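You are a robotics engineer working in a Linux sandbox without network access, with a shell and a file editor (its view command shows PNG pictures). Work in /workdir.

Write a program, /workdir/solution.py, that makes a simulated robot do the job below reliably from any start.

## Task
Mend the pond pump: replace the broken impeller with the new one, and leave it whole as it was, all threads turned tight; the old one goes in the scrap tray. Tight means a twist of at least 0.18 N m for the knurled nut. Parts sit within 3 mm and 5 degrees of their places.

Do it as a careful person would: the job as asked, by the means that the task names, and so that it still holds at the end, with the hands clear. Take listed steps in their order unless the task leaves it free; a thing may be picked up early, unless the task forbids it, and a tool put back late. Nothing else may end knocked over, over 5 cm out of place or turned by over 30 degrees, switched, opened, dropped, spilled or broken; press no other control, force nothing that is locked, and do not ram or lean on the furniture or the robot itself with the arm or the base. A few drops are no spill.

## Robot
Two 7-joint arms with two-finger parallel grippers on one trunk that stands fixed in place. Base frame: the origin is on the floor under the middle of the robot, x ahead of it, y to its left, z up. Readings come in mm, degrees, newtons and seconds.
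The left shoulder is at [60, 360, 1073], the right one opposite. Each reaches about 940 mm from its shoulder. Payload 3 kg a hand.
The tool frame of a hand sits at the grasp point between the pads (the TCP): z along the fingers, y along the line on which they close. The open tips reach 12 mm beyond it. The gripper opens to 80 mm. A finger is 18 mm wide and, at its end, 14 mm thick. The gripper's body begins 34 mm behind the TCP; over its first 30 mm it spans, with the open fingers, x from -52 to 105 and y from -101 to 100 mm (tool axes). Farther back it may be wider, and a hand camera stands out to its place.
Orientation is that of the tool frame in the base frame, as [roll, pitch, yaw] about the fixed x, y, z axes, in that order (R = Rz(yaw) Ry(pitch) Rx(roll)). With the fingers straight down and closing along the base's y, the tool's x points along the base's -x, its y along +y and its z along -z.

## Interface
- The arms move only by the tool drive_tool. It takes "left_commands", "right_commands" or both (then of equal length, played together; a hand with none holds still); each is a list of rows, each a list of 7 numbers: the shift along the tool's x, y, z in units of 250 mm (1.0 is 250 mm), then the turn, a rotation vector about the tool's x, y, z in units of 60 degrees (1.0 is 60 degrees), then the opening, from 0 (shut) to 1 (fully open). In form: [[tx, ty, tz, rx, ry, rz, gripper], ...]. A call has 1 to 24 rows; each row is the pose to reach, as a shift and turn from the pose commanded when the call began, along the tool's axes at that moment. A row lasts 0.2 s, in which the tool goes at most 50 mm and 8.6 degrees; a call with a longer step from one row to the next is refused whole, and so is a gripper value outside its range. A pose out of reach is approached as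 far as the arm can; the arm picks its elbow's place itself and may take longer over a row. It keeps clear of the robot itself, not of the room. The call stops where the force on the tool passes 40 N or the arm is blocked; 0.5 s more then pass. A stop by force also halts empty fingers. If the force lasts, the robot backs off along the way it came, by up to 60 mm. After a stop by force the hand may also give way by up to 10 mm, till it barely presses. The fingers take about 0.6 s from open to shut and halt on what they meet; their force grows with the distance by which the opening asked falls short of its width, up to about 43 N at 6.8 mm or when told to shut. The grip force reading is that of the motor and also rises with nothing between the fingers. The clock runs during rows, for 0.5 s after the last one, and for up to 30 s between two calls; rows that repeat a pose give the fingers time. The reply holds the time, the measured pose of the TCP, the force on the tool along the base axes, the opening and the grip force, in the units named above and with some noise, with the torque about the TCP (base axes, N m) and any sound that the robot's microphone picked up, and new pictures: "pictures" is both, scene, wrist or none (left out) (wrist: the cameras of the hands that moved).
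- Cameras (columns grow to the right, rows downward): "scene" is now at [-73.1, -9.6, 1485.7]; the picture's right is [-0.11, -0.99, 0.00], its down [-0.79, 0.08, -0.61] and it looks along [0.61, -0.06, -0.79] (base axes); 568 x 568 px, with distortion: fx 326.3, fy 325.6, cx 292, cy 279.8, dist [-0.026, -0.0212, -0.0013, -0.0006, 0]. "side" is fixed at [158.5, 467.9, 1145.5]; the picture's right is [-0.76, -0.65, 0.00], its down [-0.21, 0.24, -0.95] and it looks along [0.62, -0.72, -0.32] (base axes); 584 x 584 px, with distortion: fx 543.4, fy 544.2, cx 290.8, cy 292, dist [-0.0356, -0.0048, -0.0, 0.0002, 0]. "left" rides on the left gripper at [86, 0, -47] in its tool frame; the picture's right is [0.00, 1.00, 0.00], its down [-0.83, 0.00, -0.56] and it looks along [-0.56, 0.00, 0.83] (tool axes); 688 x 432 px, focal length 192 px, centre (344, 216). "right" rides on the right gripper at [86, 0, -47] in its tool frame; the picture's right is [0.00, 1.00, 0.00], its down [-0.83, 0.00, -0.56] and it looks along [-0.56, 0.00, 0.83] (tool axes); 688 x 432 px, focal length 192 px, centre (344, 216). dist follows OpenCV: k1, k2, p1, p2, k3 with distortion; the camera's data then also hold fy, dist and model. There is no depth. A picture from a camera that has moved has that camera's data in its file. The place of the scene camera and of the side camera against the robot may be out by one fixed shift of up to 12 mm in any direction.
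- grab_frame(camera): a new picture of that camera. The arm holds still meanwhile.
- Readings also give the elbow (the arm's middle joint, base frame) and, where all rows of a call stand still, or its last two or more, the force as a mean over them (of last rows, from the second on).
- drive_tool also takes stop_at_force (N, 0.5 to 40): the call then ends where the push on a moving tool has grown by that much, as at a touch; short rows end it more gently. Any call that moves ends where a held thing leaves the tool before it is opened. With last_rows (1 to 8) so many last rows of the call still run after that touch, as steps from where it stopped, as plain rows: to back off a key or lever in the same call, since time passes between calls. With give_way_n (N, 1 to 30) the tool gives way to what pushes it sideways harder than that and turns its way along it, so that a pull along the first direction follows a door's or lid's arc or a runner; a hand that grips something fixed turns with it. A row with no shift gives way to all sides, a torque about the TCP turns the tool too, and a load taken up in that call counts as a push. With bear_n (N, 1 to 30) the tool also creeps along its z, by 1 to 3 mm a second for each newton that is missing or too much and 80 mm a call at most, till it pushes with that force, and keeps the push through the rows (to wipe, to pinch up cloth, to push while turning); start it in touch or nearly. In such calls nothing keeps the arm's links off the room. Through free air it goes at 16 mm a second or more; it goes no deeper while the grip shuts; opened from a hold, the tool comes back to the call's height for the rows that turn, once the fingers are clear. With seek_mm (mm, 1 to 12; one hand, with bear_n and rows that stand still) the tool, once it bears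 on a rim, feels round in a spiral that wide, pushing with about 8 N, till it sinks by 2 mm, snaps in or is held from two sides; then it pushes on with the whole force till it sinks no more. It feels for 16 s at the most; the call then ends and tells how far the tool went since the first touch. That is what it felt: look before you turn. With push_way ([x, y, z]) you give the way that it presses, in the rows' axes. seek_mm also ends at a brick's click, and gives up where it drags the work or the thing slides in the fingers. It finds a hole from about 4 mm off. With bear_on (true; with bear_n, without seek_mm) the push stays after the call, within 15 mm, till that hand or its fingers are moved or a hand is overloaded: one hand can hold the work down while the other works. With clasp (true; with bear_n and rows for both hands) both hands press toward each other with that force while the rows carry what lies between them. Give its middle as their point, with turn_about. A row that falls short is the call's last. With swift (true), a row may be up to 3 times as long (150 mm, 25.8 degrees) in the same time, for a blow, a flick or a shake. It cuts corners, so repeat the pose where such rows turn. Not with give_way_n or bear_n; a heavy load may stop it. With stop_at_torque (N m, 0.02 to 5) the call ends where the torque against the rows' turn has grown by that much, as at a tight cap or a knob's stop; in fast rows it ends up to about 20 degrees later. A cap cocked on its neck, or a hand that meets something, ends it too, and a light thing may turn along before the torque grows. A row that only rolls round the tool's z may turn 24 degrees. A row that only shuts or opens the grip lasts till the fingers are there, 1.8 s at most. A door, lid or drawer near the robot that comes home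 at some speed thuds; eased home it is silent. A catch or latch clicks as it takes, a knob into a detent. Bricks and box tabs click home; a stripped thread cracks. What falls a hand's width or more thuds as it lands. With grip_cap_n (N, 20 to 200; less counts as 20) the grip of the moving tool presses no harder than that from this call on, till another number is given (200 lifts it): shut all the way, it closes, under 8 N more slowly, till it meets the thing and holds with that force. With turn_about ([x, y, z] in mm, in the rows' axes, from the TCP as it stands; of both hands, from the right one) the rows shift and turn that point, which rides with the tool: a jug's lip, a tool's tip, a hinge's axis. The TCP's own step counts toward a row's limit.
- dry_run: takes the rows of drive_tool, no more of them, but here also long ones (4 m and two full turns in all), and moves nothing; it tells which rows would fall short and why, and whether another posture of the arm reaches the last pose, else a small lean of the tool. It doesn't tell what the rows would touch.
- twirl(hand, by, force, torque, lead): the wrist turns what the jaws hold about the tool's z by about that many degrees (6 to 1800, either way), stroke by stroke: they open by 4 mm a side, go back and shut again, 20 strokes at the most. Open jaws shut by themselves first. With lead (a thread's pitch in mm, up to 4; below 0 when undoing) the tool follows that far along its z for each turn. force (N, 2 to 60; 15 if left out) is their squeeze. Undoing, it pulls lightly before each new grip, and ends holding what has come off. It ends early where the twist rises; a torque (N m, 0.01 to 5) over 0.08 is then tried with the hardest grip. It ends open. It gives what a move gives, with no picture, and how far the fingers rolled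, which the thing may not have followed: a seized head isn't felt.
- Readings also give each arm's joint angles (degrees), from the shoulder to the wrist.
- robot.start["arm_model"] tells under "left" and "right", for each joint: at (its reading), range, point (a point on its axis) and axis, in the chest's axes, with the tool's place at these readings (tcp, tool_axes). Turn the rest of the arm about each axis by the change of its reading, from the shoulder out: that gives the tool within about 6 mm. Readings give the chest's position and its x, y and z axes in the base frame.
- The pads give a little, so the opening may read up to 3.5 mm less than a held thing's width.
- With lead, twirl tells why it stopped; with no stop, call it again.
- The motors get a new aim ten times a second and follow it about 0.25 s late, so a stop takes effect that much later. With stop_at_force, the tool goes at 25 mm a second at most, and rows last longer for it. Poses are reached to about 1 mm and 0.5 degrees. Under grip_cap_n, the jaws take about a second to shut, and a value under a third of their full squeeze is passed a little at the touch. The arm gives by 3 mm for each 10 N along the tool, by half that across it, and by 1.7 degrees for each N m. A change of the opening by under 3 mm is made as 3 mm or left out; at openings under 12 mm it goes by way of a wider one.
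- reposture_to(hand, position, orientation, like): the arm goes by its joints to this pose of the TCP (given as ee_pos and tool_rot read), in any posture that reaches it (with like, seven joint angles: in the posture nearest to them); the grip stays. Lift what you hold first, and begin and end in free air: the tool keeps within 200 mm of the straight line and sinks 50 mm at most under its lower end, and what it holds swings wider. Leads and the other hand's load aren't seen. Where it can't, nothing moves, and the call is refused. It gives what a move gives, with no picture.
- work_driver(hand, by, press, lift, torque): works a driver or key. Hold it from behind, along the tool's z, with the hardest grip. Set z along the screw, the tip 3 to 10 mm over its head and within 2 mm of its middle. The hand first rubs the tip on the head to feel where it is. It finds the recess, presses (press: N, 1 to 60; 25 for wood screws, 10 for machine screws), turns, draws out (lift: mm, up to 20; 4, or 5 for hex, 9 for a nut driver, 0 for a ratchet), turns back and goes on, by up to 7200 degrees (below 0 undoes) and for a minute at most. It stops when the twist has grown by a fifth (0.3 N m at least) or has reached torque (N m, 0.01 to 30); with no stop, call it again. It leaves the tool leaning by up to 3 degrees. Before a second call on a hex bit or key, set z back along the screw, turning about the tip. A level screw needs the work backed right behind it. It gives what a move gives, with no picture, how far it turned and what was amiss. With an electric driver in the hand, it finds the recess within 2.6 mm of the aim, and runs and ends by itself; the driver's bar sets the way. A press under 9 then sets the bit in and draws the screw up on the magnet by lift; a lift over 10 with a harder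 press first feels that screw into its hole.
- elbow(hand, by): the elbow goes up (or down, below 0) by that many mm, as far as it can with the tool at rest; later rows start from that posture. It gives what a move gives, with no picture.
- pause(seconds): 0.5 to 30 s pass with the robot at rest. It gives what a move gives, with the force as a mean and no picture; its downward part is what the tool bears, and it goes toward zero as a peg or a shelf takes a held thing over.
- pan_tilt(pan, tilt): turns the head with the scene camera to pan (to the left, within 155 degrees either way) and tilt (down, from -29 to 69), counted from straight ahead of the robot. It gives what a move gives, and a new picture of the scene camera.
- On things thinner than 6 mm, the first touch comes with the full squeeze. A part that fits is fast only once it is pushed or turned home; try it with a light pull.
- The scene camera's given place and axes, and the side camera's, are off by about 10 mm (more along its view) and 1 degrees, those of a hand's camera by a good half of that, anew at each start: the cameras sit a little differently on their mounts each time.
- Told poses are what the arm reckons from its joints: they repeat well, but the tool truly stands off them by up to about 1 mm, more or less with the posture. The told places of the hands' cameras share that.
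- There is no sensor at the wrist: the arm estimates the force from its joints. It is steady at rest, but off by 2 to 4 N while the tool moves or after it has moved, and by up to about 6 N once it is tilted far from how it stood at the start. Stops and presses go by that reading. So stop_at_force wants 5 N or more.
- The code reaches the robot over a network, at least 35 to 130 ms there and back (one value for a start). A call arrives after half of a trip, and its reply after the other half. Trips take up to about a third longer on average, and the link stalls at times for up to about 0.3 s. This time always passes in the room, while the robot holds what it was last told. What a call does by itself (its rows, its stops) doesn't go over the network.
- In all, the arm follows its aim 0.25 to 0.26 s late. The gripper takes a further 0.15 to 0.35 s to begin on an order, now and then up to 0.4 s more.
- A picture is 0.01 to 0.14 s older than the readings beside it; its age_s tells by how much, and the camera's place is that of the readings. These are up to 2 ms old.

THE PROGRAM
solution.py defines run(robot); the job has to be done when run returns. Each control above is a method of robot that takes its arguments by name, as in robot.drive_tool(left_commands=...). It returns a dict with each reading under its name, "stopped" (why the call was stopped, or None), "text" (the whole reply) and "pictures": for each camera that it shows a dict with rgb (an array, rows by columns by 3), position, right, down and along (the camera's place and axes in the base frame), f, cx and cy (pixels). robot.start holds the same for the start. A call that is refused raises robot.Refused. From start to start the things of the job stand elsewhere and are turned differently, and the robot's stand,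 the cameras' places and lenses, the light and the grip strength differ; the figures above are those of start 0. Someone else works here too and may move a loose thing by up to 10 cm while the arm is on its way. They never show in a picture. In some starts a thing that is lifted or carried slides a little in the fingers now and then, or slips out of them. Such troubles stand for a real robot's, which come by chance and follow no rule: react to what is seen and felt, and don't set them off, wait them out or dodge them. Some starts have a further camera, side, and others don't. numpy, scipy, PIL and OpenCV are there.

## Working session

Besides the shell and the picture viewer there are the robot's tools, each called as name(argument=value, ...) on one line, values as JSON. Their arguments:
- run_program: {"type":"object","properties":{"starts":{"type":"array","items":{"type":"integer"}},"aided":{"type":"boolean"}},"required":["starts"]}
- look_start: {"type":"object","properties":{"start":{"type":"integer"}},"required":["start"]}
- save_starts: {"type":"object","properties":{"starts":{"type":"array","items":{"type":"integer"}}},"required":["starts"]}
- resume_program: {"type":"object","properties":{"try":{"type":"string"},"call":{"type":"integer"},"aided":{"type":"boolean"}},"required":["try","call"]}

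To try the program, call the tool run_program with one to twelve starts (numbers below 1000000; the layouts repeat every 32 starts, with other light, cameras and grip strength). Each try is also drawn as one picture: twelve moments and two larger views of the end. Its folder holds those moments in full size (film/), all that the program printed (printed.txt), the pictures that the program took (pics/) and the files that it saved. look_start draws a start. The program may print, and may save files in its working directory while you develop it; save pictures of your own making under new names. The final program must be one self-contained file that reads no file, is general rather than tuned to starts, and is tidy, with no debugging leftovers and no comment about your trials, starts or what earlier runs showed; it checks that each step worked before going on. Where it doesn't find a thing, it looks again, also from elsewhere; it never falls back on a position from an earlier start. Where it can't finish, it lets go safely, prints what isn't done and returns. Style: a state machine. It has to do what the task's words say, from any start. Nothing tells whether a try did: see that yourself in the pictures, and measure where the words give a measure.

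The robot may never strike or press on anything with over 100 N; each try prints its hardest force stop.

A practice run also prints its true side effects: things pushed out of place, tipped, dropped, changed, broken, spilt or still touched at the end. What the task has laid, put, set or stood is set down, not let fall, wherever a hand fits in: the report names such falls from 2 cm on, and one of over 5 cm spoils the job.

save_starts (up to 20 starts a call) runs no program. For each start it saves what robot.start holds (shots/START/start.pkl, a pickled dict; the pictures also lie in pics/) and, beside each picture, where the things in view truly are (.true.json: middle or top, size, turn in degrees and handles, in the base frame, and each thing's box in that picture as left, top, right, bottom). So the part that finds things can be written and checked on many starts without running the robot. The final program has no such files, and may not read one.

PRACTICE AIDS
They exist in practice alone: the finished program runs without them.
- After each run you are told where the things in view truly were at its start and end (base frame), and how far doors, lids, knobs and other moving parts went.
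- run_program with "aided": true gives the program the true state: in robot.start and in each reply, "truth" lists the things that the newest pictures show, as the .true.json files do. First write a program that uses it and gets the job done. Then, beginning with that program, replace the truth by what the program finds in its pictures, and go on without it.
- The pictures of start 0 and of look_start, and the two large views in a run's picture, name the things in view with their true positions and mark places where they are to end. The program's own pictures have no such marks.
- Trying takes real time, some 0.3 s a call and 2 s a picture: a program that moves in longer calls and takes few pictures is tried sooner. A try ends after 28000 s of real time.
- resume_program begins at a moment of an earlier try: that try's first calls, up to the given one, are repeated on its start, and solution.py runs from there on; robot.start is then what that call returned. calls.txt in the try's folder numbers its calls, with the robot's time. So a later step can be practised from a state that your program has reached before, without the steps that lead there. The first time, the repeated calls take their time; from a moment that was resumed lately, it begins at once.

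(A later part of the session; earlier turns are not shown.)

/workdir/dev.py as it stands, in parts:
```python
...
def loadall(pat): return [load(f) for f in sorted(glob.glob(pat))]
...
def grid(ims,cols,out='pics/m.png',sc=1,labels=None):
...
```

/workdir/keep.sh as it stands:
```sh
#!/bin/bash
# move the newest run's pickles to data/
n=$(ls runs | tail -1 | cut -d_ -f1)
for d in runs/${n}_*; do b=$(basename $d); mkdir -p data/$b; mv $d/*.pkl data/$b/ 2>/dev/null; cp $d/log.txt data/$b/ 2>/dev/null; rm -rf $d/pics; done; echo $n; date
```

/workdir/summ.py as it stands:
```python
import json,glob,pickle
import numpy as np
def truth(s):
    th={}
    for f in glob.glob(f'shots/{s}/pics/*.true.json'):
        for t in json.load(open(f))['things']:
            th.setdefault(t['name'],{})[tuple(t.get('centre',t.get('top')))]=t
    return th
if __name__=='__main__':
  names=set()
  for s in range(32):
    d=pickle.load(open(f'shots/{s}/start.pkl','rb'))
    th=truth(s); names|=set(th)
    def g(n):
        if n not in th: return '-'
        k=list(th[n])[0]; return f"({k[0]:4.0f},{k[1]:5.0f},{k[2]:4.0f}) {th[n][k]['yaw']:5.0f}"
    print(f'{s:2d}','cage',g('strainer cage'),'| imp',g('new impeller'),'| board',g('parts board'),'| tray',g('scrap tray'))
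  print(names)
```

```bash
cd /workdir; ./keep.sh; sed 's/ q7 [-0-9.]*//; s/err \[[-0. ]*\]//' data/011*/log.txt | cut -c1-260 
```

```text
011
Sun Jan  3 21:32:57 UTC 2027
start t 510.4 aim [ 647.6 -126.4  844.8   24.2]  F [-1.5  0.3  1.7] Tz 0.2 gap 24.8 gf 22.7 stopped in row 6 (right hand): the force on the tool changed by as much as was asked; the commanded pose now lies on the row's line, as far along as t
seek t 516.4 aim [ 646.6 -127.4  840.2   24.1]  F [-1.6 -0.5  2.6] Tz 0.12 gap 24.8 gf 23.2 the right tool went since the first touch: [-0.9, -1.1, -4.3] stopped in row 3 (right hand): it sank and bears again, or is held from two sides; the commanded pose is n
, -373.9, 1271.0]
right joints allow a turn about the tool's z of: [150.0, -240.0]
the right tool went since the first touch: [-0.9, -1.1, -4.3]
chest position: [-0.0, -0.1, 1073.0]
chest axes: [[1.0, 0.0, 0.0], [0.0, 1.0, 0.0], [0.0, 0.0, 1.0]]
head pan, tilt: [-6.0, 52.3]
stopped in row 3 (right hand): it sank and bears again, or is held from two sides; the commanded pose is now the measured one
   pic 1 seek pump housing [682, -99, 783] y-123 t0; new impeller [673, -84, 796] y-53 t0; pump cover [673, -85, 826] y-124 t0; knurled nut [544, -6, 748] y146 t0; knurled nut [540, -50, 748] y157 t0; knurled nut [645, -127, 830] y-170 t0; strainer cage [602, 
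still t 517.6 aim [ 646.6 -127.4  840.2   24.1]  F [-1.5 -0.4  2. ] Tz 0.12 gap 24.8 gf 22.7
screw t 519.4 aim [ 646.6 -127.4  839.9  -77.4] err [-0.9 -1.8  0.3 -0.1 -0.  -0.2] F [-4.7 -4.7  3.1] Tz 0.13 gap 24.8 gf 23.0
   pic 2 screw knurled nut [645, -127, 830] y88 t0
screw t 528.3 aim [ 646.6 -127.4  839.1  -77.4] err [-1.3  0.  -0.  -0.2 -0.2  0.1] F [-5.5 -2.5  1.3] Tz 0.04 gap 25.1 gf 24.9
   pic 3 screw new impeller [673, -85, 796] y-53 t0; knurled nut [645, -128, 829] y155 t0
screw t 536.9 aim [ 646.6 -127.4  838.3  -77.4] err [-0.8 -1.3 -0.2 -0.3 -0.1  0. ] F [-6.4 -4.2  2.7] Tz 0.07 gap 24.8 gf 23.0
   pic 4 screw new impeller [673, -85, 796] y-52 t0; pump cover [673, -85, 826] y-123 t0; knurled nut [645, -128, 829] y-123 t0
screw t 544.4 aim [ 646.6 -127.4  837.5  -77.4] err [-1.  -1.1 -0.3 -0.6  0.1 -0. ] F [-4.9 -4.1  0.4] Tz 0.04 gap 24.8 gf 23.6
   pic 5 screw knurled nut [645, -128, 828] y-62 t0
screw t 552.4 aim [ 646.6 -127.4  836.7  -77.4] err [-0.9 -1.  -0.  -0.3  0.   0.2] F [-4.2 -3.2 -0.1] Tz 0.11 gap 24.8 gf 23.3
   pic 6 screw knurled nut [645, -128, 827] y-1 t0
screw t 560.3 aim [ 646.6 -127.4  835.9  -77.4] err [-1.   0.  -0.5 -0.4 -0.2 -0. ] F [-7.2 -3.9  0.8] Tz -0.2 gap 25.4 gf 25.6
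   pic 7 screw knurled nut [645, -128, 826] y70 t0
screw t 568.1 aim [ 646.6 -127.4  835.1  -77.4] err [-1.2  0.2 -0.4 -0.5 -0.  -0.1] F [-2.8 -1.1  0.1] Tz 0.14 gap 24.8 gf 24.2
   pic 8 screw knurled nut [645, -128, 825] y148 t0
screw t 575.3 aim [ 644.8 -129.1  834.3   50.7]  F [0.5 1.6 1.4] Tz 0.13 gap 24.8 gf 22.9 stopped in row 9 (right hand): the torque grew by the amount asked; the commanded pose is now the measured one
   pic 9 screw knurled nut [645, -128, 825] y-21 t0
rest t 577.0 aim [ 644.8 -129.1  834.3   50.7]  F [0.1 1.5 1.7] Tz 0.13 gap 24.8 gf 23.6
free t 580.0 aim [ 644.8 -129.1  834.3   50.7] err [ 0.  -0.1  0.  -0.   0.   0. ] F [0.1 1.  1.2] Tz 0.09 gap 32.7 gf 0.0
free t 582.3 aim [ 644.8 -129.1  834.3   60. ] err [-0.3 -0.4  0.1 -0.1 -0.  -0.1] F [-0.6 -0.5  0.6] Tz 0.04 gap 32.7 gf 0.0
held t 585.0 aim [ 644.8 -129.1  834.3   60. ] err [-0.2 -0.5  0.1 -0.2 -0.2 -0. ] F [ 0.3 -0.8  0.3] Tz 0.04 gap 24.8 gf 42.8
step t 586.4 aim [ 644.8 -129.1  834.3   57. ] err [-0.2 -0.4  0.1  0.1 -0.3  0.1] F [0.9 0.5 0.4] Tz 0.15 gap 24.8 gf 42.9
   pic 10 step pump housing [681, -99, 783] y-123 t0; knurled nut [645, -128, 825] y-24 t0
step t 587.9 aim [ 644.8 -129.1  834.3   54. ] err [-0.3 -0.4  0.1  0.2  0.   0.2] F [ 0.   0.6 -0.1] Tz 0.15 gap 24.8 gf 42.5
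   pic 11 step knurled nut [645, -128, 825] y-26 t0
step t 589.3 aim [ 644.8 -129.1  834.3   51. ] err [-0.4 -0.4  0.1 -0.1 -0.1  0.2] F [1.1 0.2 0.8] Tz 0.19 gap 24.8 gf 42.4
   pic 12 step knurled nut [645, -128, 825] y-29 t0
step t 590.8 aim [ 644.8 -129.1  834.3   48. ] err [-0.3 -0.2  0.1 -0.1 -0.2 -0.2] F [-2.7 -0.2  0.8] Tz 0.16 gap 24.8 gf 43.0
   pic 13 step knurled nut [645, -128, 825] y-32 t0
step t 592.2 aim [ 644.8 -129.1  834.3   45. ] err [-0.3 -0.1  0.1  0.1 -0.3 -0.2] F [-3.4  1.6  1. ] Tz 0.14 gap 24.8 gf 43.0
   pic 14 step knurled nut [645, -128, 825] y-34 t0
step t 593.7 aim [ 644.8 -129.1  834.3   42. ] err [-0.3  0.   0.1 -0.  -0.   0. ] F [1.  1.7 0.7] Tz 0.12 gap 24.8 gf 42.8
   pic 15 step knurled nut [645, -128, 825] y-36 t0
step t 595.1 aim [ 644.8 -129.1  834.3   39. ] err [-0.3  0.   0.1 -0.  -0.1 -0.1] F [-3.1  1.6  1.8] Tz 0.1 gap 24.8 gf 42.8
   pic 16 step knurled nut [645, -128, 825] y-39 t0
step t 596.6 aim [ 644.8 -129.1  834.3   36. ] err [-0.4  0.1  0.1 -0.1 -0.1 -0.1] F [-3.8  2.3  1.8] Tz 0.15 gap 24.8 gf 42.7
   pic 17 step knurled nut [645, -128, 825] y-42 t0
step t 598.1 aim [ 644.8 -129.1  834.3   33. ] err [-0.4  0.1  0.1 -0.1 -0.1 -0.1] F [-4.7  2.5  2.6] Tz 0.05 gap 24.8 gf 43.2
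   pic 18 step knurled nut [645, -128, 825] y-45 t0
step t 599.5 aim [ 644.8 -129.1  834.3   30. ] err [-0.4  0.2  0.1  0.2 -0.1 -0.3] F [-4.8  2.   2. ] Tz 0.11 gap 24.4 gf 42.9
   pic 19 step knurled nut [645, -128, 825] y-48 t0
step t 601.0 aim [ 644.8 -129.1  834.3   27. ] err [-0.5  0.2  0.1  0.3  0.1 -0.1] F [-3.7  1.8  1.7] Tz 0.06 gap 24.4 gf 42.9
   pic 20 step knurled nut [645, -128, 825] y-51 t0
step t 602.4 aim [ 644.8 -129.1  834.3   24. ] err [-0.5  0.3  0.1  0.1  0.1 -0.2] F [-3.5  1.6  1.6] Tz 0.1 gap 24.4 gf 43.1
   pic 21 step knurled nut [645, -128, 825] y-54 t0
back t 603.9 aim [ 644.8 -129.1  834.3   25. ] err [-0.5  0.3  0.1  0.   0.1 -0.4] F [-4.   0.5  1.9] Tz 0.11 gap 24.4 gf 42.5
   pic 22 step knurled nut [645, -128, 825] y-53 t0
back t 605.3 aim [ 644.8 -129.1  834.3   26. ] err [-0.5  0.3  0.1 -0.   0.3 -0.2] F [-3.9  0.5  1.2] Tz 0.06 gap 24.4 gf 43.2
   pic 23 step knurled nut [645, -128, 825] y-52 t0
back t 606.8 aim [ 644.8 -129.1  834.3   27. ] err [-0.4  0.3  0.1 -0.  -0.  -0.4] F [-4.2  0.4  0.9] Tz 0.04 gap 24.4 gf 43.2
   pic 24 step knurled nut [645, -128, 825] y-51 t0
back t 608.2 aim [ 644.8 -129.1  834.3   28. ] err [-0.4  0.2  0.1 -0.   0.1 -0.1] F [-3.7  0.2  0.8] Tz 0.0 gap 24.4 gf 43.3
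   pic 25 step knurled nut [645, -128, 825] y-49 t0
back t 609.7 aim [ 644.8 -129.1  834.3   38. ] err [-0.3  0.1  0.1 -0.2  0.2 -0.4] F [-3.3 -0.7  2.4] Tz -0.07 gap 24.4 gf 43.0
   pic 26 step knurled nut [645, -128, 825] y-40 t0
back t 611.2 aim [ 644.8 -129.1  834.3   48. ] err [-0.2 -0.1  0.1 -0.1  0.1 -0.3] F [-0.9  0.5  0.5] Tz 0.0 gap 24.4 gf 43.0
   pic 27 step knurled nut [645, -128, 825] y-29 t0
back t 612.6 aim [ 644.8 -129.1  834.3   58. ] err [-0.1 -0.2  0.1 -0.1  0.2 -0.2] F [0.1 0.7 0.5] Tz 0.04 gap 24.4 gf 43.2
   pic 28 step knurled nut [645, -128, 825] y-19 t0
back t 614.1 aim [ 644.8 -129.1  834.3   68. ] err [ 0.1 -0.3  0.2 -0.1  0.2 -0.3] F [-0.5  1.8  0.3] Tz 0.07 gap 24.4 gf 43.1
   pic 29 step knurled nut [645, -128, 825] y-9 t0
back t 615.5 aim [ 644.8 -129.1  834.3   78. ] err [ 0.3 -0.3  0.2 -0.2  0.3 -0.1] F [-1.9  0.1  1.1] Tz 0.02 gap 24.4 gf 42.6
   pic 30 step knurled nut [645, -128, 825] y1 t0
back t 617.0 aim [ 644.8 -129.1  834.3   88. ] err [ 0.4 -0.3  0.2 -0.1  0.3 -0.1] F [-1.8 -1.2  0.9] Tz 0.02 gap 24.4 gf 42.9
   pic 31 step knurled nut [645, -128, 825] y11 t0
twirl t 633.8 aim [ 645.1 -128.6  834.5  -91.2]  F [0.1 1.5 0.6] Tz 0.12 gap 38.6 gf 0.0 fingers rolled: 166.0 strokes: 3 stopped: the twist at the wrist rose to the torque asked for
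 35.0, -19.7, 108.2, 17.5, 40.5, 101.6]
right_elbow: [265.0, -223.0, 1288.0]
chest position: [-0.0, -0.1, 1073.0]
chest axes: [[1.0, 0.0, 0.0], [0.0, 1.0, 0.0], [0.0, 0.0, 1.0]]
head pan, tilt: [-6.0, 52.3]
fingers rolled: 166.0
strokes: 3
stopped: the twist at the wrist rose to the torque asked for
   pic 32 twirl new impeller [673, -85, 796] y-53 t0; pump cover [673, -85, 826] y-124 t0; knurled nut [645, -128, 824] y165 t0
```

```bash
cd /workdir && ls -la && cat lib1.py && cat keep.sh && cat dev.py && ls data runs
```

```text
total 116
drwxr-xr-x  7 agent agent 4096 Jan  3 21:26 .
drwxr-xr-x 22 root  root  4096 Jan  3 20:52 ..
-rw-r--r--  1 agent agent 3077 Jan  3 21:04 cal1.py
-rw-r--r--  1 agent agent 1048 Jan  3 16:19 crops.py
drwxr-xr-x 13 agent agent 4096 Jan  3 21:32 data
-rw-r--r--  1 agent agent 1190 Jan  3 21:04 dev.py
-rw-r--r--  1 agent agent  838 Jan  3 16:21 e1.py
-rw-r--r--  1 agent agent 1136 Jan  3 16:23 e2.py
-rw-r--r--  1 agent agent 1579 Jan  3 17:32 e3.py
-rw-r--r--  1 agent agent 2292 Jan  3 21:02 e4.py
-rw-r--r--  1 agent agent 1227 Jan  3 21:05 e5.py
-rw-r--r--  1 agent agent 1897 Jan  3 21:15 e6.py
-rw-r--r--  1 agent agent 1273 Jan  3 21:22 e7.py
-rw-r--r--  1 agent agent 1046 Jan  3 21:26 e8.py
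-rwxr-xr-x  1 agent agent  257 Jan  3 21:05 keep.sh
-rw-r--r--  1 agent agent 4497 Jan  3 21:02 lib0.py
-rw-r--r--  1 agent agent 5753 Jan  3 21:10 lib1.py
-rw-r--r--  1 agent agent  760 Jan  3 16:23 mont.py
drwxr-xr-x  2 agent agent 4096 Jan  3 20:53 pics
-rw-r--r--  1 agent agent  554 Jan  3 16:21 reach.py
drwxr-xr-x 16 agent agent 4096 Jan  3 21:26 runs
drwxr-xr-x 34 agent agent 4096 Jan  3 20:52 shots
-rw-r--r--  1 agent agent 6799 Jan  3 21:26 solution.py
drwxr-xr-x  3 agent agent 4096 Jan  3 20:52 start0
-rw-r--r--  1 agent agent  694 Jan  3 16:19 summ.py
-rw-r--r--  1 agent agent  615 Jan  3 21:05 t1.py
import numpy as np, cv2, pickle, time
from scipy.spatial.transform import Rotation as Rot
np.set_printoptions(precision=1, suppress=True, linewidth=200)
LOG = open('log.txt', 'w')
def log(*a): print(*a, file=LOG, flush=True)
SH = {'left': np.array([60., 360]), 'right': np.array([60., -360])}
def extra(r):
    return [x[:150] for x in r['text'].split('\n') if not x.startswith(('left_','right_','time_s','chest','head pan','pictures')) and 'joints allow' not in x]
def axes(q):
    return Rot.from_rotvec(np.radians([-q[5], q[4], 0]) * -1) * Rot.from_euler('xz', [180, 180 + q[3]], degrees=True)
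class Arm:
    n = 0; seen = {}; truth = {}
    def __init__(s, robot, h):
        s.r, s.h, s.last = robot, h, robot.start
        s.g = robot.start[h+'_finger_gap'] if robot.start[h+'_gripper_force'] < 3 else 0
        p = s.get('ee_pos'); az = np.degrees(np.arctan2(*(p[:2]-SH[h])[::-1]))
        s.aim = np.r_[p, az + s.get('joint angles')[6]*(1 if h == 'left' else -1), 0, 0]; s.aim = s.pose()
    def get(s, k): return np.array(s.last[s.h+'_'+k], float)
    def pose(s):
        R = Rot.from_euler('xyz', s.get('tool_rot'), degrees=True); z = R.apply([0, 0, 1])
        lean = z[:2]/max(np.linalg.norm(z[:2]), 1e-9)*np.degrees(np.arccos(np.clip(-z[2], -1, 1)))
        q = np.r_[s.get('ee_pos'), s.aim[3], lean]
        q[3] -= np.degrees((axes(q).inv()*R).as_rotvec()[2])
        return q
    def call(s, name, **k):
        s.last = getattr(s.r, name)(**k)
        if s.last['stopped']: s.aim = s.pose()
        return s.last
    def play(s, poses, tag=None, **k):
        while poses:
            R0 = axes(s.aim); rows = []; prev = np.zeros(3)
            for q, g in poses[:24]:
                w = np.degrees((R0.inv()*axes(q)).as_rotvec())
                if np.allclose(q[4:], s.aim[4:]): w = np.array([0, 0, s.aim[3]-q[3]])
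                elif abs(q[3]-s.aim[3]) > 150: break
                rows.append([float(x) for x in (*R0.inv().apply(q[:3]-s.aim[:3])/250, *w/60, min(g, 80)/80)])
            s.aim = poses[len(rows)-1][0].copy(); poses = poses[len(rows):]
            kk = dict(k)
            if tag and not poses: kk['pictures'] = 'wrist'
            s.call('drive_tool', **{s.h+'_commands': rows}, **kk)
            if s.last['stopped']: break
        if tag: s.shot(tag, r=s.last if s.h in s.last.get('pictures', {}) else None)
        return s.last
    def line(s, a, b, step):
        d = b-a; lean = np.linalg.norm(d[4:])
        pure = lean < 1e-6 and np.linalg.norm(d[:3]) < 1.01
        if not pure and abs(d[3]) > 60:
            m = a.copy(); m[3] = b[3]; return s.line(a, m, step)+s.line(m, b, step)
        turn = abs(d[3])/24 if pure else (np.hypot(lean, d[3]))/8
        n = max(1, int(np.ceil(max(np.linalg.norm(d[:3])/step, turn))))
        return [(a+d*i/n, s.g) for i in range(1, n+1)]
    def go(s, xy=None, z=None, yaw=None, lean=None, g=None, step=40, hold=0, tag=None, **k):
        b = s.aim.copy()
        if xy is not None: b[:2] = xy[:2]
        if z is not None: b[2] = z
        if yaw is not None: b[3] = yaw
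        if lean is not None: b[4:] = lean
        if g is not None: s.g = g
        P = s.line(s.aim, b, step)
        return s.play(P+[P[-1]]*(hold or (2 if tag else 0)), tag=tag, **k)
    def fine(s, tol=0.3):
        want = s.aim.copy()
        for i in range(3):
            e = s.pose()-want; log('   fine', e)
            if np.linalg.norm(e[:3]) < tol and np.abs(e[3:]).max() < 0.3: break
            s.aim = s.pose(); s.play([(want, s.g)]*2)
    def jaw(s, g, **k):
        s.g = g; return s.play([(s.aim.copy(), g)], **k)
    def say(s, tag):
        log(tag, 't', s.last['time_s'], 'aim', s.aim[:4], 'err', s.pose()-s.aim, 'F', s.get('contact_force'), 'Tz', s.get('wrist_torque')[2], 'gap', s.get('finger_gap'), 'gf', s.get('gripper_force'), 'q7', s.get('joint angles')[6], *extra(s.last))
    def shot(s, tag, cam=None, r=None):
        cam = cam or s.h
        r = r or s.r.grab_frame(camera=cam)
        p = dict(r['pictures'][cam]); p['png'] = cv2.imencode('.png', p.pop('rgb')[..., ::-1])[1].tobytes()
        p['cam'] = cam; p['tag'] = tag; p['truth'] = r.get('truth')
        p['read'] = {k: v for k, v in {**s.last, **r}.items() if k not in ('pictures', 'truth', 'arm_model')}
        Arm.n += 1
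        pickle.dump(p, open(f'v{Arm.n:03d}_{cam}_{tag}.pkl', 'wb'))
        t = r.get('truth') or []
        new = [f"{x['name']} {[int(v) for v in x['centre']]} y{x['yaw']:.0f} t{x.get('tilt')}" for x in t if 'centre' in x and Arm.seen.get(str(x['centre'])+x['name']) != (x['yaw'], x.get('tilt'))]
        log('   pic', Arm.n, tag, '; '.join(new))
        for x in t:
            if 'centre' in x: Arm.seen[str(x['centre'])+x['name']] = (x['yaw'], x.get('tilt'))
        for nme in {x['name'] for x in t}: Arm.truth[nme] = [x for x in t if x['name'] == nme]
    def az(s, xy): return np.degrees(np.arctan2(*(np.array(xy[:2])-SH[s.h])[::-1]))
    def span(s, xy):
        m = s.az(xy) + (45 if s.h == 'right' else -45); return m-144, m+144
    def stroke(s, y0, y1, dz, **k):
        if abs(s.aim[3]-y0) > 1:
            s.g = 33; a = s.aim.copy(); b = a.copy(); b[3] = y0
            s.play([(a, 33)]+s.line(a, b, 40))
        s.g = 0; a = s.aim.copy(); b = a.copy(); b[3] = y1; b[2] += dz
        return s.play([(a, 0)]+s.line(a, b, 40), **k)
def undo(a, xy):
    lo, hi = a.span(xy)
    a.go(xy, 865, lo, (0, 0), g=34); a.go(z=850, hold=1); a.fine(); a.go(z=834, step=5); a.say('at nut')
    for i in range(9):
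        a.stroke(lo, hi, 0.8, grip_cap_n=25); a.say('undo')
        if i >= 5:
            z = a.pose()[2]; a.go(z=a.aim[2]+2.5, hold=1); a.say('pull')
            if a.pose()[2] > z+1.5: break
            a.go(z=a.aim[2]-2.5)
    a.go(z=870, step=10, tag='heldnut')
#!/bin/bash
# move the newest run's pickles to data/
n=$(ls runs | tail -1 | cut -d_ -f1)
for d in runs/${n}_*; do b=$(basename $d); mkdir -p data/$b; mv $d/*.pkl data/$b/ 2>/dev/null; cp $d/log.txt data/$b/ 2>/dev/null; rm -rf $d/pics; done; echo $n; date
import pickle,glob,cv2,numpy as np
from scipy.spatial.transform import Rotation as Rot
np.set_printoptions(precision=2, suppress=True, linewidth=200)
def load(f):
    p=pickle.load(open(f,'rb')); p['rgb']=cv2.imdecode(np.frombuffer(p.pop('png'),np.uint8),1)[...,::-1].copy(); p['file']=f
    return p
def loadall(pat): return [load(f) for f in sorted(glob.glob(pat))]
def tool(p):
    r=p['read'];h=p['cam']
    return np.array(r[h+'_ee_pos']),Rot.from_euler('xyz',r[h+'_tool_rot'],degrees=True).as_matrix()
def grid(ims,cols,out='pics/m.png',sc=1,labels=None):
    ims=[np.dstack([i]*3) if i.ndim==2 else i for i in ims]
    ims=[cv2.resize(np.ascontiguousarray(i),None,fx=sc,fy=sc,interpolation=cv2.INTER_CUBIC if sc>1 else cv2.INTER_AREA) for i in ims]
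    if labels:
        for i,l in zip(ims,labels): cv2.putText(i,str(l),(3,14),0,0.45,(255,255,0),1)
    H=max(i.shape[0] for i in ims);W=max(i.shape[1] for i in ims);rows=(len(ims)+cols-1)//cols
    g=np.zeros((rows*H,cols*W,3),np.uint8)
    for k,i in enumerate(ims): g[k//cols*H:k//cols*H+i.shape[0],k%cols*W:k%cols*W+i.shape[1]]=i
    cv2.imwrite(out,g[...,::-1])
def tr(p,name): return [t for t in p['truth'] if t['name']==name]
data:
006_start1
006_start2
006_start22
006_start25
006_start3
006_start6
007_start0
008_start0
009_start0
010_start0
011_start0
cal006.pkl

runs:
003_start0
004_start0
005_start0
006_start1
006_start2
006_start22
006_start25
006_start3
006_start6
007_start0
008_start0
009_start0
010_start0
011_start0
```

```bash
cd /workdir && cat e8.py; echo ------; cat e7.py; echo -----; cat cal1.py; python3 summ.py
```

```text
def run(robot):
    a = Arm(robot, 'right'); a.say('start')
    a.play([(a.aim.copy(),0)]*3, bear_n=6, seek_mm=4); a.say('seek'); log(a.last['text'][-400:]); a.aim=a.pose(); a.shot('seek')
    a.play([(a.aim.copy(),0)]*3); a.say('still')
    lo,hi=a.span(a.aim)
    a.stroke(a.aim[3], lo, -0.3, stop_at_torque=0.3); a.say('screw'); a.shot('screw')
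    for i in range(9):
        a.stroke(hi, lo, -0.8, stop_at_torque=0.3); a.say('screw'); a.shot('screw')
        if a.last['stopped']: break
    a.call('pause',seconds=1); a.say('rest')
    a.jaw(33); a.call('pause',seconds=1); a.say('free'); a.go(yaw=60); a.call('pause',seconds=1); a.say('free'); a.jaw(0,grip_cap_n=200);  a.call('pause',seconds=1); a.say('held')
    for i in range(12):
        a.go(yaw=a.aim[3]-3,hold=3); a.say('step'); a.shot('step')
    for i in range(10):
        a.go(yaw=a.aim[3]+(1 if i<4 else 10),hold=3); a.say('back'); a.shot('step')
    a.call('twirl',hand='right',by=200,force=25,torque=0.3,lead=1.0); a.say('twirl'); log(a.last['text'][-300:]); a.shot('twirl')
------

def run(robot):
    a = Arm(robot, 'right'); a.say('start')
    c=np.array([676,-83.4])
    a.go((450,-450),1050,0); l=Arm(robot,'left')
    l.go(c,905,-36,tag='heldnew'); l.shot('heldnew','side')
    for off in (4,2.5,1.2,0):
        l.go(z=868); l.go(c+[off,0],hold=1); l.say(f'over {off}'); l.go(z=823,step=3,stop_at_force=7); l.say('in'); l.shot('in')
    l.jaw(36); l.go(z=870,tag='newin'); l.go((500,400),1050,0)
    a.go((604,76),900,0,g=50); a.go(z=790,hold=1); a.go(z=764,step=6,hold=1); a.jaw(0); a.say('grip cover'); a.go(z=880,tag='heldcover'); a.go(c,880,24)
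    for off,dy in (((3,0),0),((2,0),0),((1,0),0),((-1,0),0),((-2,0),0),((0,0),3),((0,0),1.5),((0,0),-1.5),((0,0),0)):
        a.go(z=857,step=8); a.go(c+off,yaw=24+dy,hold=1); a.say(f'over {off} {dy}'); a.go(z=831,step=2,stop_at_force=7); a.say('on'); a.shot('coveron')
    a.jaw(50); a.go(z=880,tag='cover')
    a.go((535,-100),880,0,g=40); a.go(z=780,hold=1); a.go(z=757,step=6,hold=1); a.jaw(0,grip_cap_n=25); a.say('grip nut'); a.go(z=870,tag='heldnut')
    s=np.array([648,-126.2]); a.go(s,870,24)
    for off in ((3,0),(2,0),(1,0),(-1,0),(-2,0),(0,2),(0,0)):
        a.go(z=852,step=8); a.go(s+off,hold=1); a.say(f'over {off}'); a.go(z=835,step=2,stop_at_force=7); a.say('on'); a.shot('nuton')
-----
from dev import *
from scipy.optimize import least_squares
from scipy.ndimage import map_coordinates, gaussian_filter1d
class View:
    def __init__(s,p,mount=None):
        s.p=p; s.rgb=p['rgb'].astype(np.float32); s.pos0=np.array(p['position'],float)
        s.C0=Rot.from_matrix(np.stack([p['right'],p['down'],p['along']],1)).as_matrix(); s.f=p['f']; s.c=np.array([p['cx'],p['cy']])+OFF
        s.set(np.zeros(6) if mount is None else mount)
    def set(s,m): s.pos=s.pos0+s.C0@m[:3]; s.C=s.C0@Rot.from_rotvec(np.radians(m[3:6])).as_matrix()
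    def proj(s,X):
        Y=(X-s.pos)@s.C; return Y[...,:2]/Y[...,2:]*s.f+s.c
    def ray(s,uv): return np.concatenate([(uv-s.c)/s.f,np.ones(uv.shape[:-1]+(1,))],-1)@s.C.T
    def hit(s,uv,z):
        d=s.ray(uv); return s.pos+d*((z-s.pos[2])/d[...,2])[...,None]
    def top(s,c,z,half,res):
        g=np.arange(-half,half+res/2,res); X=np.stack([c[0]-g[:,None]+0*g[None],c[1]-g[None]+0*g[:,None],np.full((len(g),len(g)),z)],-1)
        uv=s.proj(X).astype(np.float32); return cv2.remap(s.p['rgb'],uv[...,0],uv[...,1],cv2.INTER_CUBIC)
OFF=-0.5
def rim(v,c,r,w):
    a=np.radians(np.arange(0,360,2.)); n=np.stack([np.cos(a),np.sin(a),0*a],1); P=c+r*n
    ok=((v.pos-P)*n).sum(1)<-2
    uv=v.proj(P); t=np.roll(uv,-1,0)-np.roll(uv,1,0); N=np.stack([t[:,1],-t[:,0]],1); N/=np.linalg.norm(N,axis=1)[:,None]
    N*=np.sign(((v.proj(P+n)-uv)*N).sum(1))[:,None]
    g=v.rgb[...,1]-(v.rgb[...,0]+v.rgb[...,2])/2
    s=np.arange(-w-3,w+3.01,0.25); S=uv[:,None]+N[:,None]*s[None,:,None]
    pr=map_coordinates(g,[S[...,1],S[...,0]],order=1,mode='nearest'); d=-gaussian_filter1d(pr,4,axis=1,order=1)
    k=d[:,12:-12].argmax(1)+12; i=np.arange(len(a)); y0,y1,y2=d[i,k-1],d[i,k],d[i,k+1]
    off=s[k]+0.25*np.clip((y0-y2)/(2*(y0-2*y1+y2)-1e-9),-1,1)
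    ok&=(y1>0.8)&(uv[:,1]>3)&(uv[:,1]<330)
    return (uv+N*off[:,None])[ok]
def res_circle(v,uv,c,r):
    X=v.hit(uv,c[2]); d=X-c; q=np.linalg.norm(d,axis=1); n=d/q[:,None]
    P=c+r*n; a=v.proj(P); t=v.proj(P+np.cross(n,[0,0,1]))-a; N=np.stack([t[:,1],-t[:,0]],1); N/=np.linalg.norm(N,axis=1)[:,None]
    N*=np.sign(((v.proj(P+n)-a)*N).sum(1))[:,None]
    return ((uv-a)*N).sum(1)
def calib(P,c0,verbose=True,fixr=None):
    V=[View(p) for p in P]; x=np.r_[np.zeros(6),c0,69.,0]
    for w in (25,12,5,3):
        for v in V: v.set(x[:6])
        E=[rim(v,x[6:9],x[9],w) for v in V]
        def f(x):
            for v in V: v.set(x[:6])
            return np.r_[np.concatenate([res_circle(v,e,x[6:9],x[9])-x[10] for v,e in zip(V,E)]),x[:3]/5*.3,x[3:6]/.6*.3,x[10]*2]
        x=least_squares(f,x,loss='soft_l1' if w>5 else 'cauchy',f_scale=0.5).x
    r=f(x)
    if verbose: print('mount',x[:6],'c',x[6:9],'err',x[6:8]-c0[:2],'r %.2f b %.2f'%(x[9],x[10]),'mad %.2f'%np.median(abs(r)))
    return x
if __name__=='__main__':
    out={}
    for s in [1,2,3,6,22,25]:
        P=loadall(f'data/006_start{s}/*cal*'); c0=np.r_[tr(P[0],'strainer cage')[0]['centre'][:2],855]
        print(s); out[s]=calib(P,c0); calib([P[i] for i in (0,1,2,5,6)],c0)
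    pickle.dump(out,open('data/cal006.pkl','wb'))
 0 cage ( 676,  -83, 840)  -123 | imp ( 670,  197, 774)   -33 | board ( 810,  187, 753)   -97 | tray ( 746, -339, 744)   -97
 1 cage ( 647,  140, 840)   -85 | imp ( 717,  352, 774)  -152 | board ( 767,  464, 753)   -87 | tray ( 798,  -65, 744)   -87
 2 cage ( 814,  141, 840)  -138 | imp ( 657,  280, 774)  -136 | board ( 713,  302, 753)   -95 | tray ( 822, -138, 744)   -86
 3 cage ( 756,  -52, 840)   -60 | imp ( 845,  108, 774)  -157 | board - | tray ( 807, -290, 744)  -100
 4 cage ( 764,  204, 840)  -104 | imp ( 658,  482, 774)    48 | board ( 783,  461, 753)   -83 | tray ( 852,  -64, 744)   -83
 5 cage ( 704,  366, 840)  -139 | imp ( 709,  635, 774)    97 | board - | tray ( 804,   73, 744)   -76
 6 cage ( 742,  -36, 840)   -92 | imp ( 580,  115, 774)   -51 | board ( 814,  154, 753)  -100 | tray ( 725, -369, 744)  -100
 7 cage ( 757,  -34, 840)   -65 | imp ( 759,  314, 774)    90 | board ( 832,  283, 753)   -94 | tray ( 798, -246, 744)   -94
 8 cage ( 737,  -71, 840)   -59 | imp ( 694,  320, 774)   -47 | board ( 733,  239, 753)  -105 | tray ( 802, -302, 744)   -95
 9 cage ( 768,  129, 840)   -98 | imp ( 882,  368, 774)   -44 | board - | tray ( 818, -118, 744)   -89
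10 cage ( 684,   40, 840)   -98 | imp ( 735,  272, 774)   -94 | board ( 704,  209, 753)   -89 | tray ( 759, -237, 744)   -90
11 cage ( 727,  161, 840)   -97 | imp ( 643,  499, 774)    49 | board ( 751,  468, 753)   -87 | tray ( 778,  -61, 744)   -87
12 cage ( 741,  -93, 840)  -104 | imp ( 556,  -71, 774)    60 | board - | tray ( 712, -401, 744)  -100
13 cage ( 710,   95, 840)   -80 | imp ( 707,  270, 774)   -64 | board ( 873,  381, 753)   -93 | tray ( 849, -148, 744)   -93
14 cage ( 738,   91, 840)  -110 | imp ( 762,  409, 774)   128 | board ( 863,  373, 753)   -91 | tray ( 849, -157, 744)   -91
15 cage ( 677,  146, 840)   -79 | imp ( 659,  451, 774)     4 | board ( 636,  373, 753)   -62 | tray ( 768, -196, 744)   -88
16 cage ( 677,  -50, 840)   -85 | imp ( 712,  239, 774)   176 | board ( 805,  204, 753)   -99 | tray ( 724, -320, 744)   -99
17 cage ( 790,   86, 840)   -84 | imp ( 687,  324, 774)  -143 | board ( 811,  344, 753)   -89 | tray ( 820, -185, 744)   -89
18 cage ( 762,   34, 840)   -74 | imp ( 714,  220, 774)   118 | board ( 776,  224, 753)   -76 | tray ( 763, -221, 744)  -100
19 cage ( 771,   46, 840)  -140 | imp ( 745,  251, 774)  -117 | board ( 893,  347, 753)   -96 | tray ( 841, -180, 744)   -96
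20 cage ( 792,   64, 840)  -158 | imp ( 836,  356, 774)   127 | board ( 786,  270, 753)   -89 | tray ( 799, -260, 744)   -89
21 cage ( 710,  212, 840)   -46 | imp ( 553,  486, 765)  -120 | board ( 661,  515, 753)   -71 | tray ( 829,  -29, 744)   -78
22 cage ( 800,  -50, 840)  -124 | imp ( 902,  203, 786)    58 | board - | tray ( 814, -280, 744)   -94
23 cage ( 749,  195, 840)   -72 | imp ( 590,  468, 774)    -4 | board ( 688,  459, 753)   -77 | tray ( 808,  -57, 744)   -77
24 cage ( 657,  -83, 840)   -63 | imp ( 905,  136, 774)   -86 | board - | tray ( 716, -386, 744)  -102
25 cage ( 723,  341, 840)   -73 | imp ( 603,  574, 774)   -52 | board - | tray ( 785,   14, 744)   -81
26 cage ( 730,  221, 840)   -82 | imp ( 579,  265, 774)    30 | board ( 741,  473, 753)   -78 | tray ( 855,  -45, 744)   -78
27 cage ( 704,  -24, 840)   -67 | imp ( 694,  178, 774)   -45 | board ( 815,  214, 753)   -94 | tray ( 773, -315, 744)   -94
28 cage ( 746,  120, 840)   -93 | imp ( 818,  386, 774)   129 | board ( 806,  327, 753)   -76 | tray ( 752, -135, 744)   -92
29 cage ( 721,   -1, 840)  -132 | imp ( 677,  264, 774)   101 | board ( 796,  281, 753)   -88 | tray ( 810, -249, 744)   -88
30 cage ( 667,  332, 840)   -57 | imp ( 532,  507, 774)  -102 | board - | tray ( 817,   50, 744)   -79
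31 cage ( 704,  -99, 840)   -78 | imp ( 706,  135, 774)   127 | board ( 764,   72, 753)   -80 | tray ( 730, -410, 744)  -104
{'knurled nut', 'pump cover', 'pump housing', 'new impeller', 'parts board', 'strainer cage', 'scrap tray'}
```

View /workdir/start0/pics/000_scene.png

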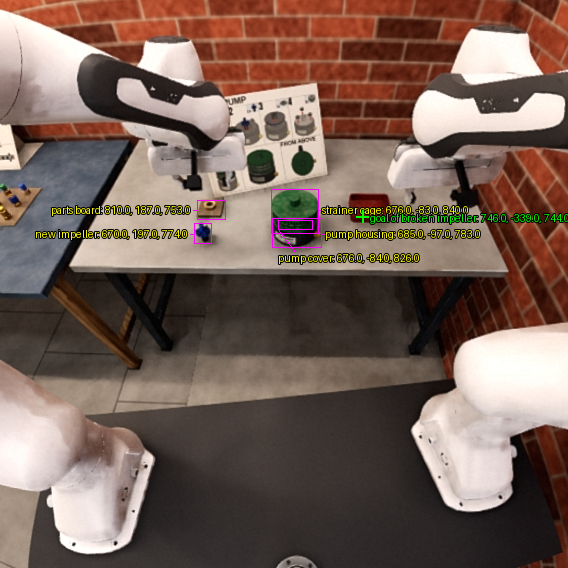

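View /workdir/start0/pics/000_side.png

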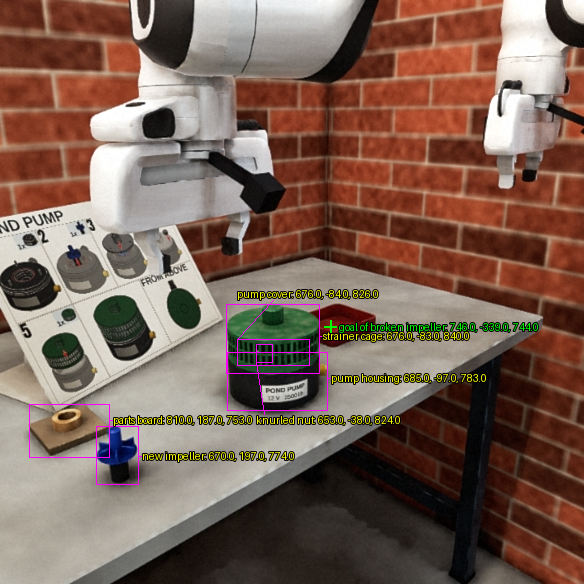

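```bash
cd /workdir && ls data/006_start1 data/008_start0 data/009_start0 data/010_start0; cat shots/0/pics/000_scene.true.json; python3 - <<'E'
from dev import *
P=loadall('data/006_start1/*.pkl')
grid([p['rgb'] for p in P],4,sc=0.6,labels=[p['tag'] for p in P])
E
```

```text
data/006_start1:
v001_left_survey.pkl
v002_right_survey.pkl
v003_scene_survey.pkl
v004_left_cal.pkl
v005_left_cal.pkl
v006_left_cal.pkl
v007_left_cal.pkl
v008_left_cal.pkl
v009_left_cal.pkl
v010_left_cal.pkl
v011_left_atknob.pkl
v012_left_gripcage.pkl
v013_left_heldcage.pkl
v014_left_parked.pkl
v015_left_open.pkl
v016_left_open.pkl
v017_left_open.pkl
v018_left_open.pkl
v019_left_open.pkl

data/008_start0:
log.txt
v001_right_heldnut.pkl
v002_right_nutset.pkl
v003_right_nut.pkl
v004_right_nut.pkl
v005_right_nutside.pkl
v006_right_heldnut.pkl
v007_right_heldnut.pkl
v008_right_nutset.pkl
v009_right_nut.pkl
v010_right_nut.pkl
v011_right_heldnut.pkl
v012_right_heldnut.pkl
v013_right_nutset.pkl
v014_right_nut.pkl
v015_right_nut.pkl
v016_right_cover.pkl
v017_right_gripcover.pkl
v018_right_heldcover.pkl
v019_right_heldcover.pkl
v020_side_heldcover.pkl
v021_right_heldcover.pkl
v022_right_coverpark.pkl
v023_right_coverpark.pkl
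v024_right_well.pkl
v025_side_well.pkl
v026_right_well.pkl
v027_right_well.pkl
v028_right_well.pkl
v029_right_well.pkl

data/009_start0:
log.txt
v001_right_gripold.pkl
v002_right_heldold.pkl
v003_right_heldold.pkl
v004_right_intray.pkl
v005_right_new.pkl
v006_left_new.pkl
v007_left_new.pkl
v008_left_heldnew.pkl
v009_left_heldnew.pkl
v010_side_heldnew.pkl
v011_left_in.pkl
v012_left_in.pkl
v013_left_in.pkl
v014_left_in.pkl
v015_left_newin.pkl
v016_right_heldcover.pkl
v017_right_coveron.pkl
v018_right_coveron.pkl
v019_right_coveron.pkl
v020_right_coveron.pkl
v021_right_coveron.pkl
v022_right_coveron.pkl
v023_right_coveron.pkl
v024_right_coveron.pkl
v025_right_coveron.pkl
v026_right_cover.pkl
v027_right_heldnut.pkl
v028_right_nuton.pkl
v029_right_nuton.pkl
v030_right_nuton.pkl
v031_right_nuton.pkl
v032_right_nuton.pkl
v033_right_nuton.pkl
v034_right_nuton.pkl

data/010_start0:
log.txt
v001_left_heldnew.pkl
v002_side_heldnew.pkl
v003_left_in.pkl
v004_left_in.pkl
v005_left_in.pkl
v006_left_in.pkl
v007_left_newin.pkl
v008_right_heldcover.pkl
v009_right_coveron.pkl
v010_right_coveron.pkl
v011_right_coveron.pkl
v012_right_coveron.pkl
v013_right_coveron.pkl
v014_right_coveron.pkl
v015_right_coveron.pkl
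v016_right_coveron.pkl
v017_right_coveron.pkl
v018_right_cover.pkl
v019_right_heldnut.pkl
v020_right_nuton.pkl
v021_right_nuton.pkl
v022_right_nuton.pkl
v023_right_nuton.pkl
v024_right_nuton.pkl
v025_right_nuton.pkl
v026_right_nuton.pkl
{"time_s": 0.0, "things": [{"name": "pump housing", "centre": [685.0, -97.0, 783.0], "size": [154.0, 169.0, 87.0], "yaw": -123.0, "tilt": 0, "foot_top_z": [740.0, 827.0], "box": [272, 218, 321, 247]}, {"name": "new impeller", "centre": [670.0, 197.0, 774.0], "size": [46.0, 46.0, 68.0], "yaw": -33.0, "tilt": 0, "foot_top_z": [740.0, 808.0], "box": [194, 223, 211, 243]}, {"name": "pump cover", "centre": [676.0, -84.0, 826.0], "size": [128.0, 128.0, 32.0], "yaw": -123.0, "tilt": 0, "foot_top_z": [810.0, 842.0], "box": [278, 220, 312, 229]}, {"name": "knurled nut", "centre": [648.0, -126.0, 824.0], "size": [26.0, 26.0, 17.0], "yaw": -123.0, "tilt": 0, "foot_top_z": [816.0, 833.0]}, {"name": "knurled nut", "centre": [653.0, -38.0, 824.0], "size": [26.0, 26.0, 17.0], "yaw": -123.0, "tilt": 0, "foot_top_z": [816.0, 833.0]}, {"name": "strainer cage", "centre": [676.0, -83.0, 840.0], "size": [139.0, 138.0, 75.0], "yaw": -123.0, "tilt": 0, "foot_top_z": [802.0, 877.0], "box": [271, 189, 318, 233]}, {"name": "scrap tray", "top": [746.0, -339.0, 744.0], "size": [120.0, 100.0], "yaw": -97.0}, {"name": "parts board", "centre": [810.0, 187.0, 753.0], "size": [80.0, 80.0, 26.0], "yaw": -97.0, "tilt": 0, "foot_top_z": [740.0, 766.0], "box": [197, 200, 225, 219]}]}
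```

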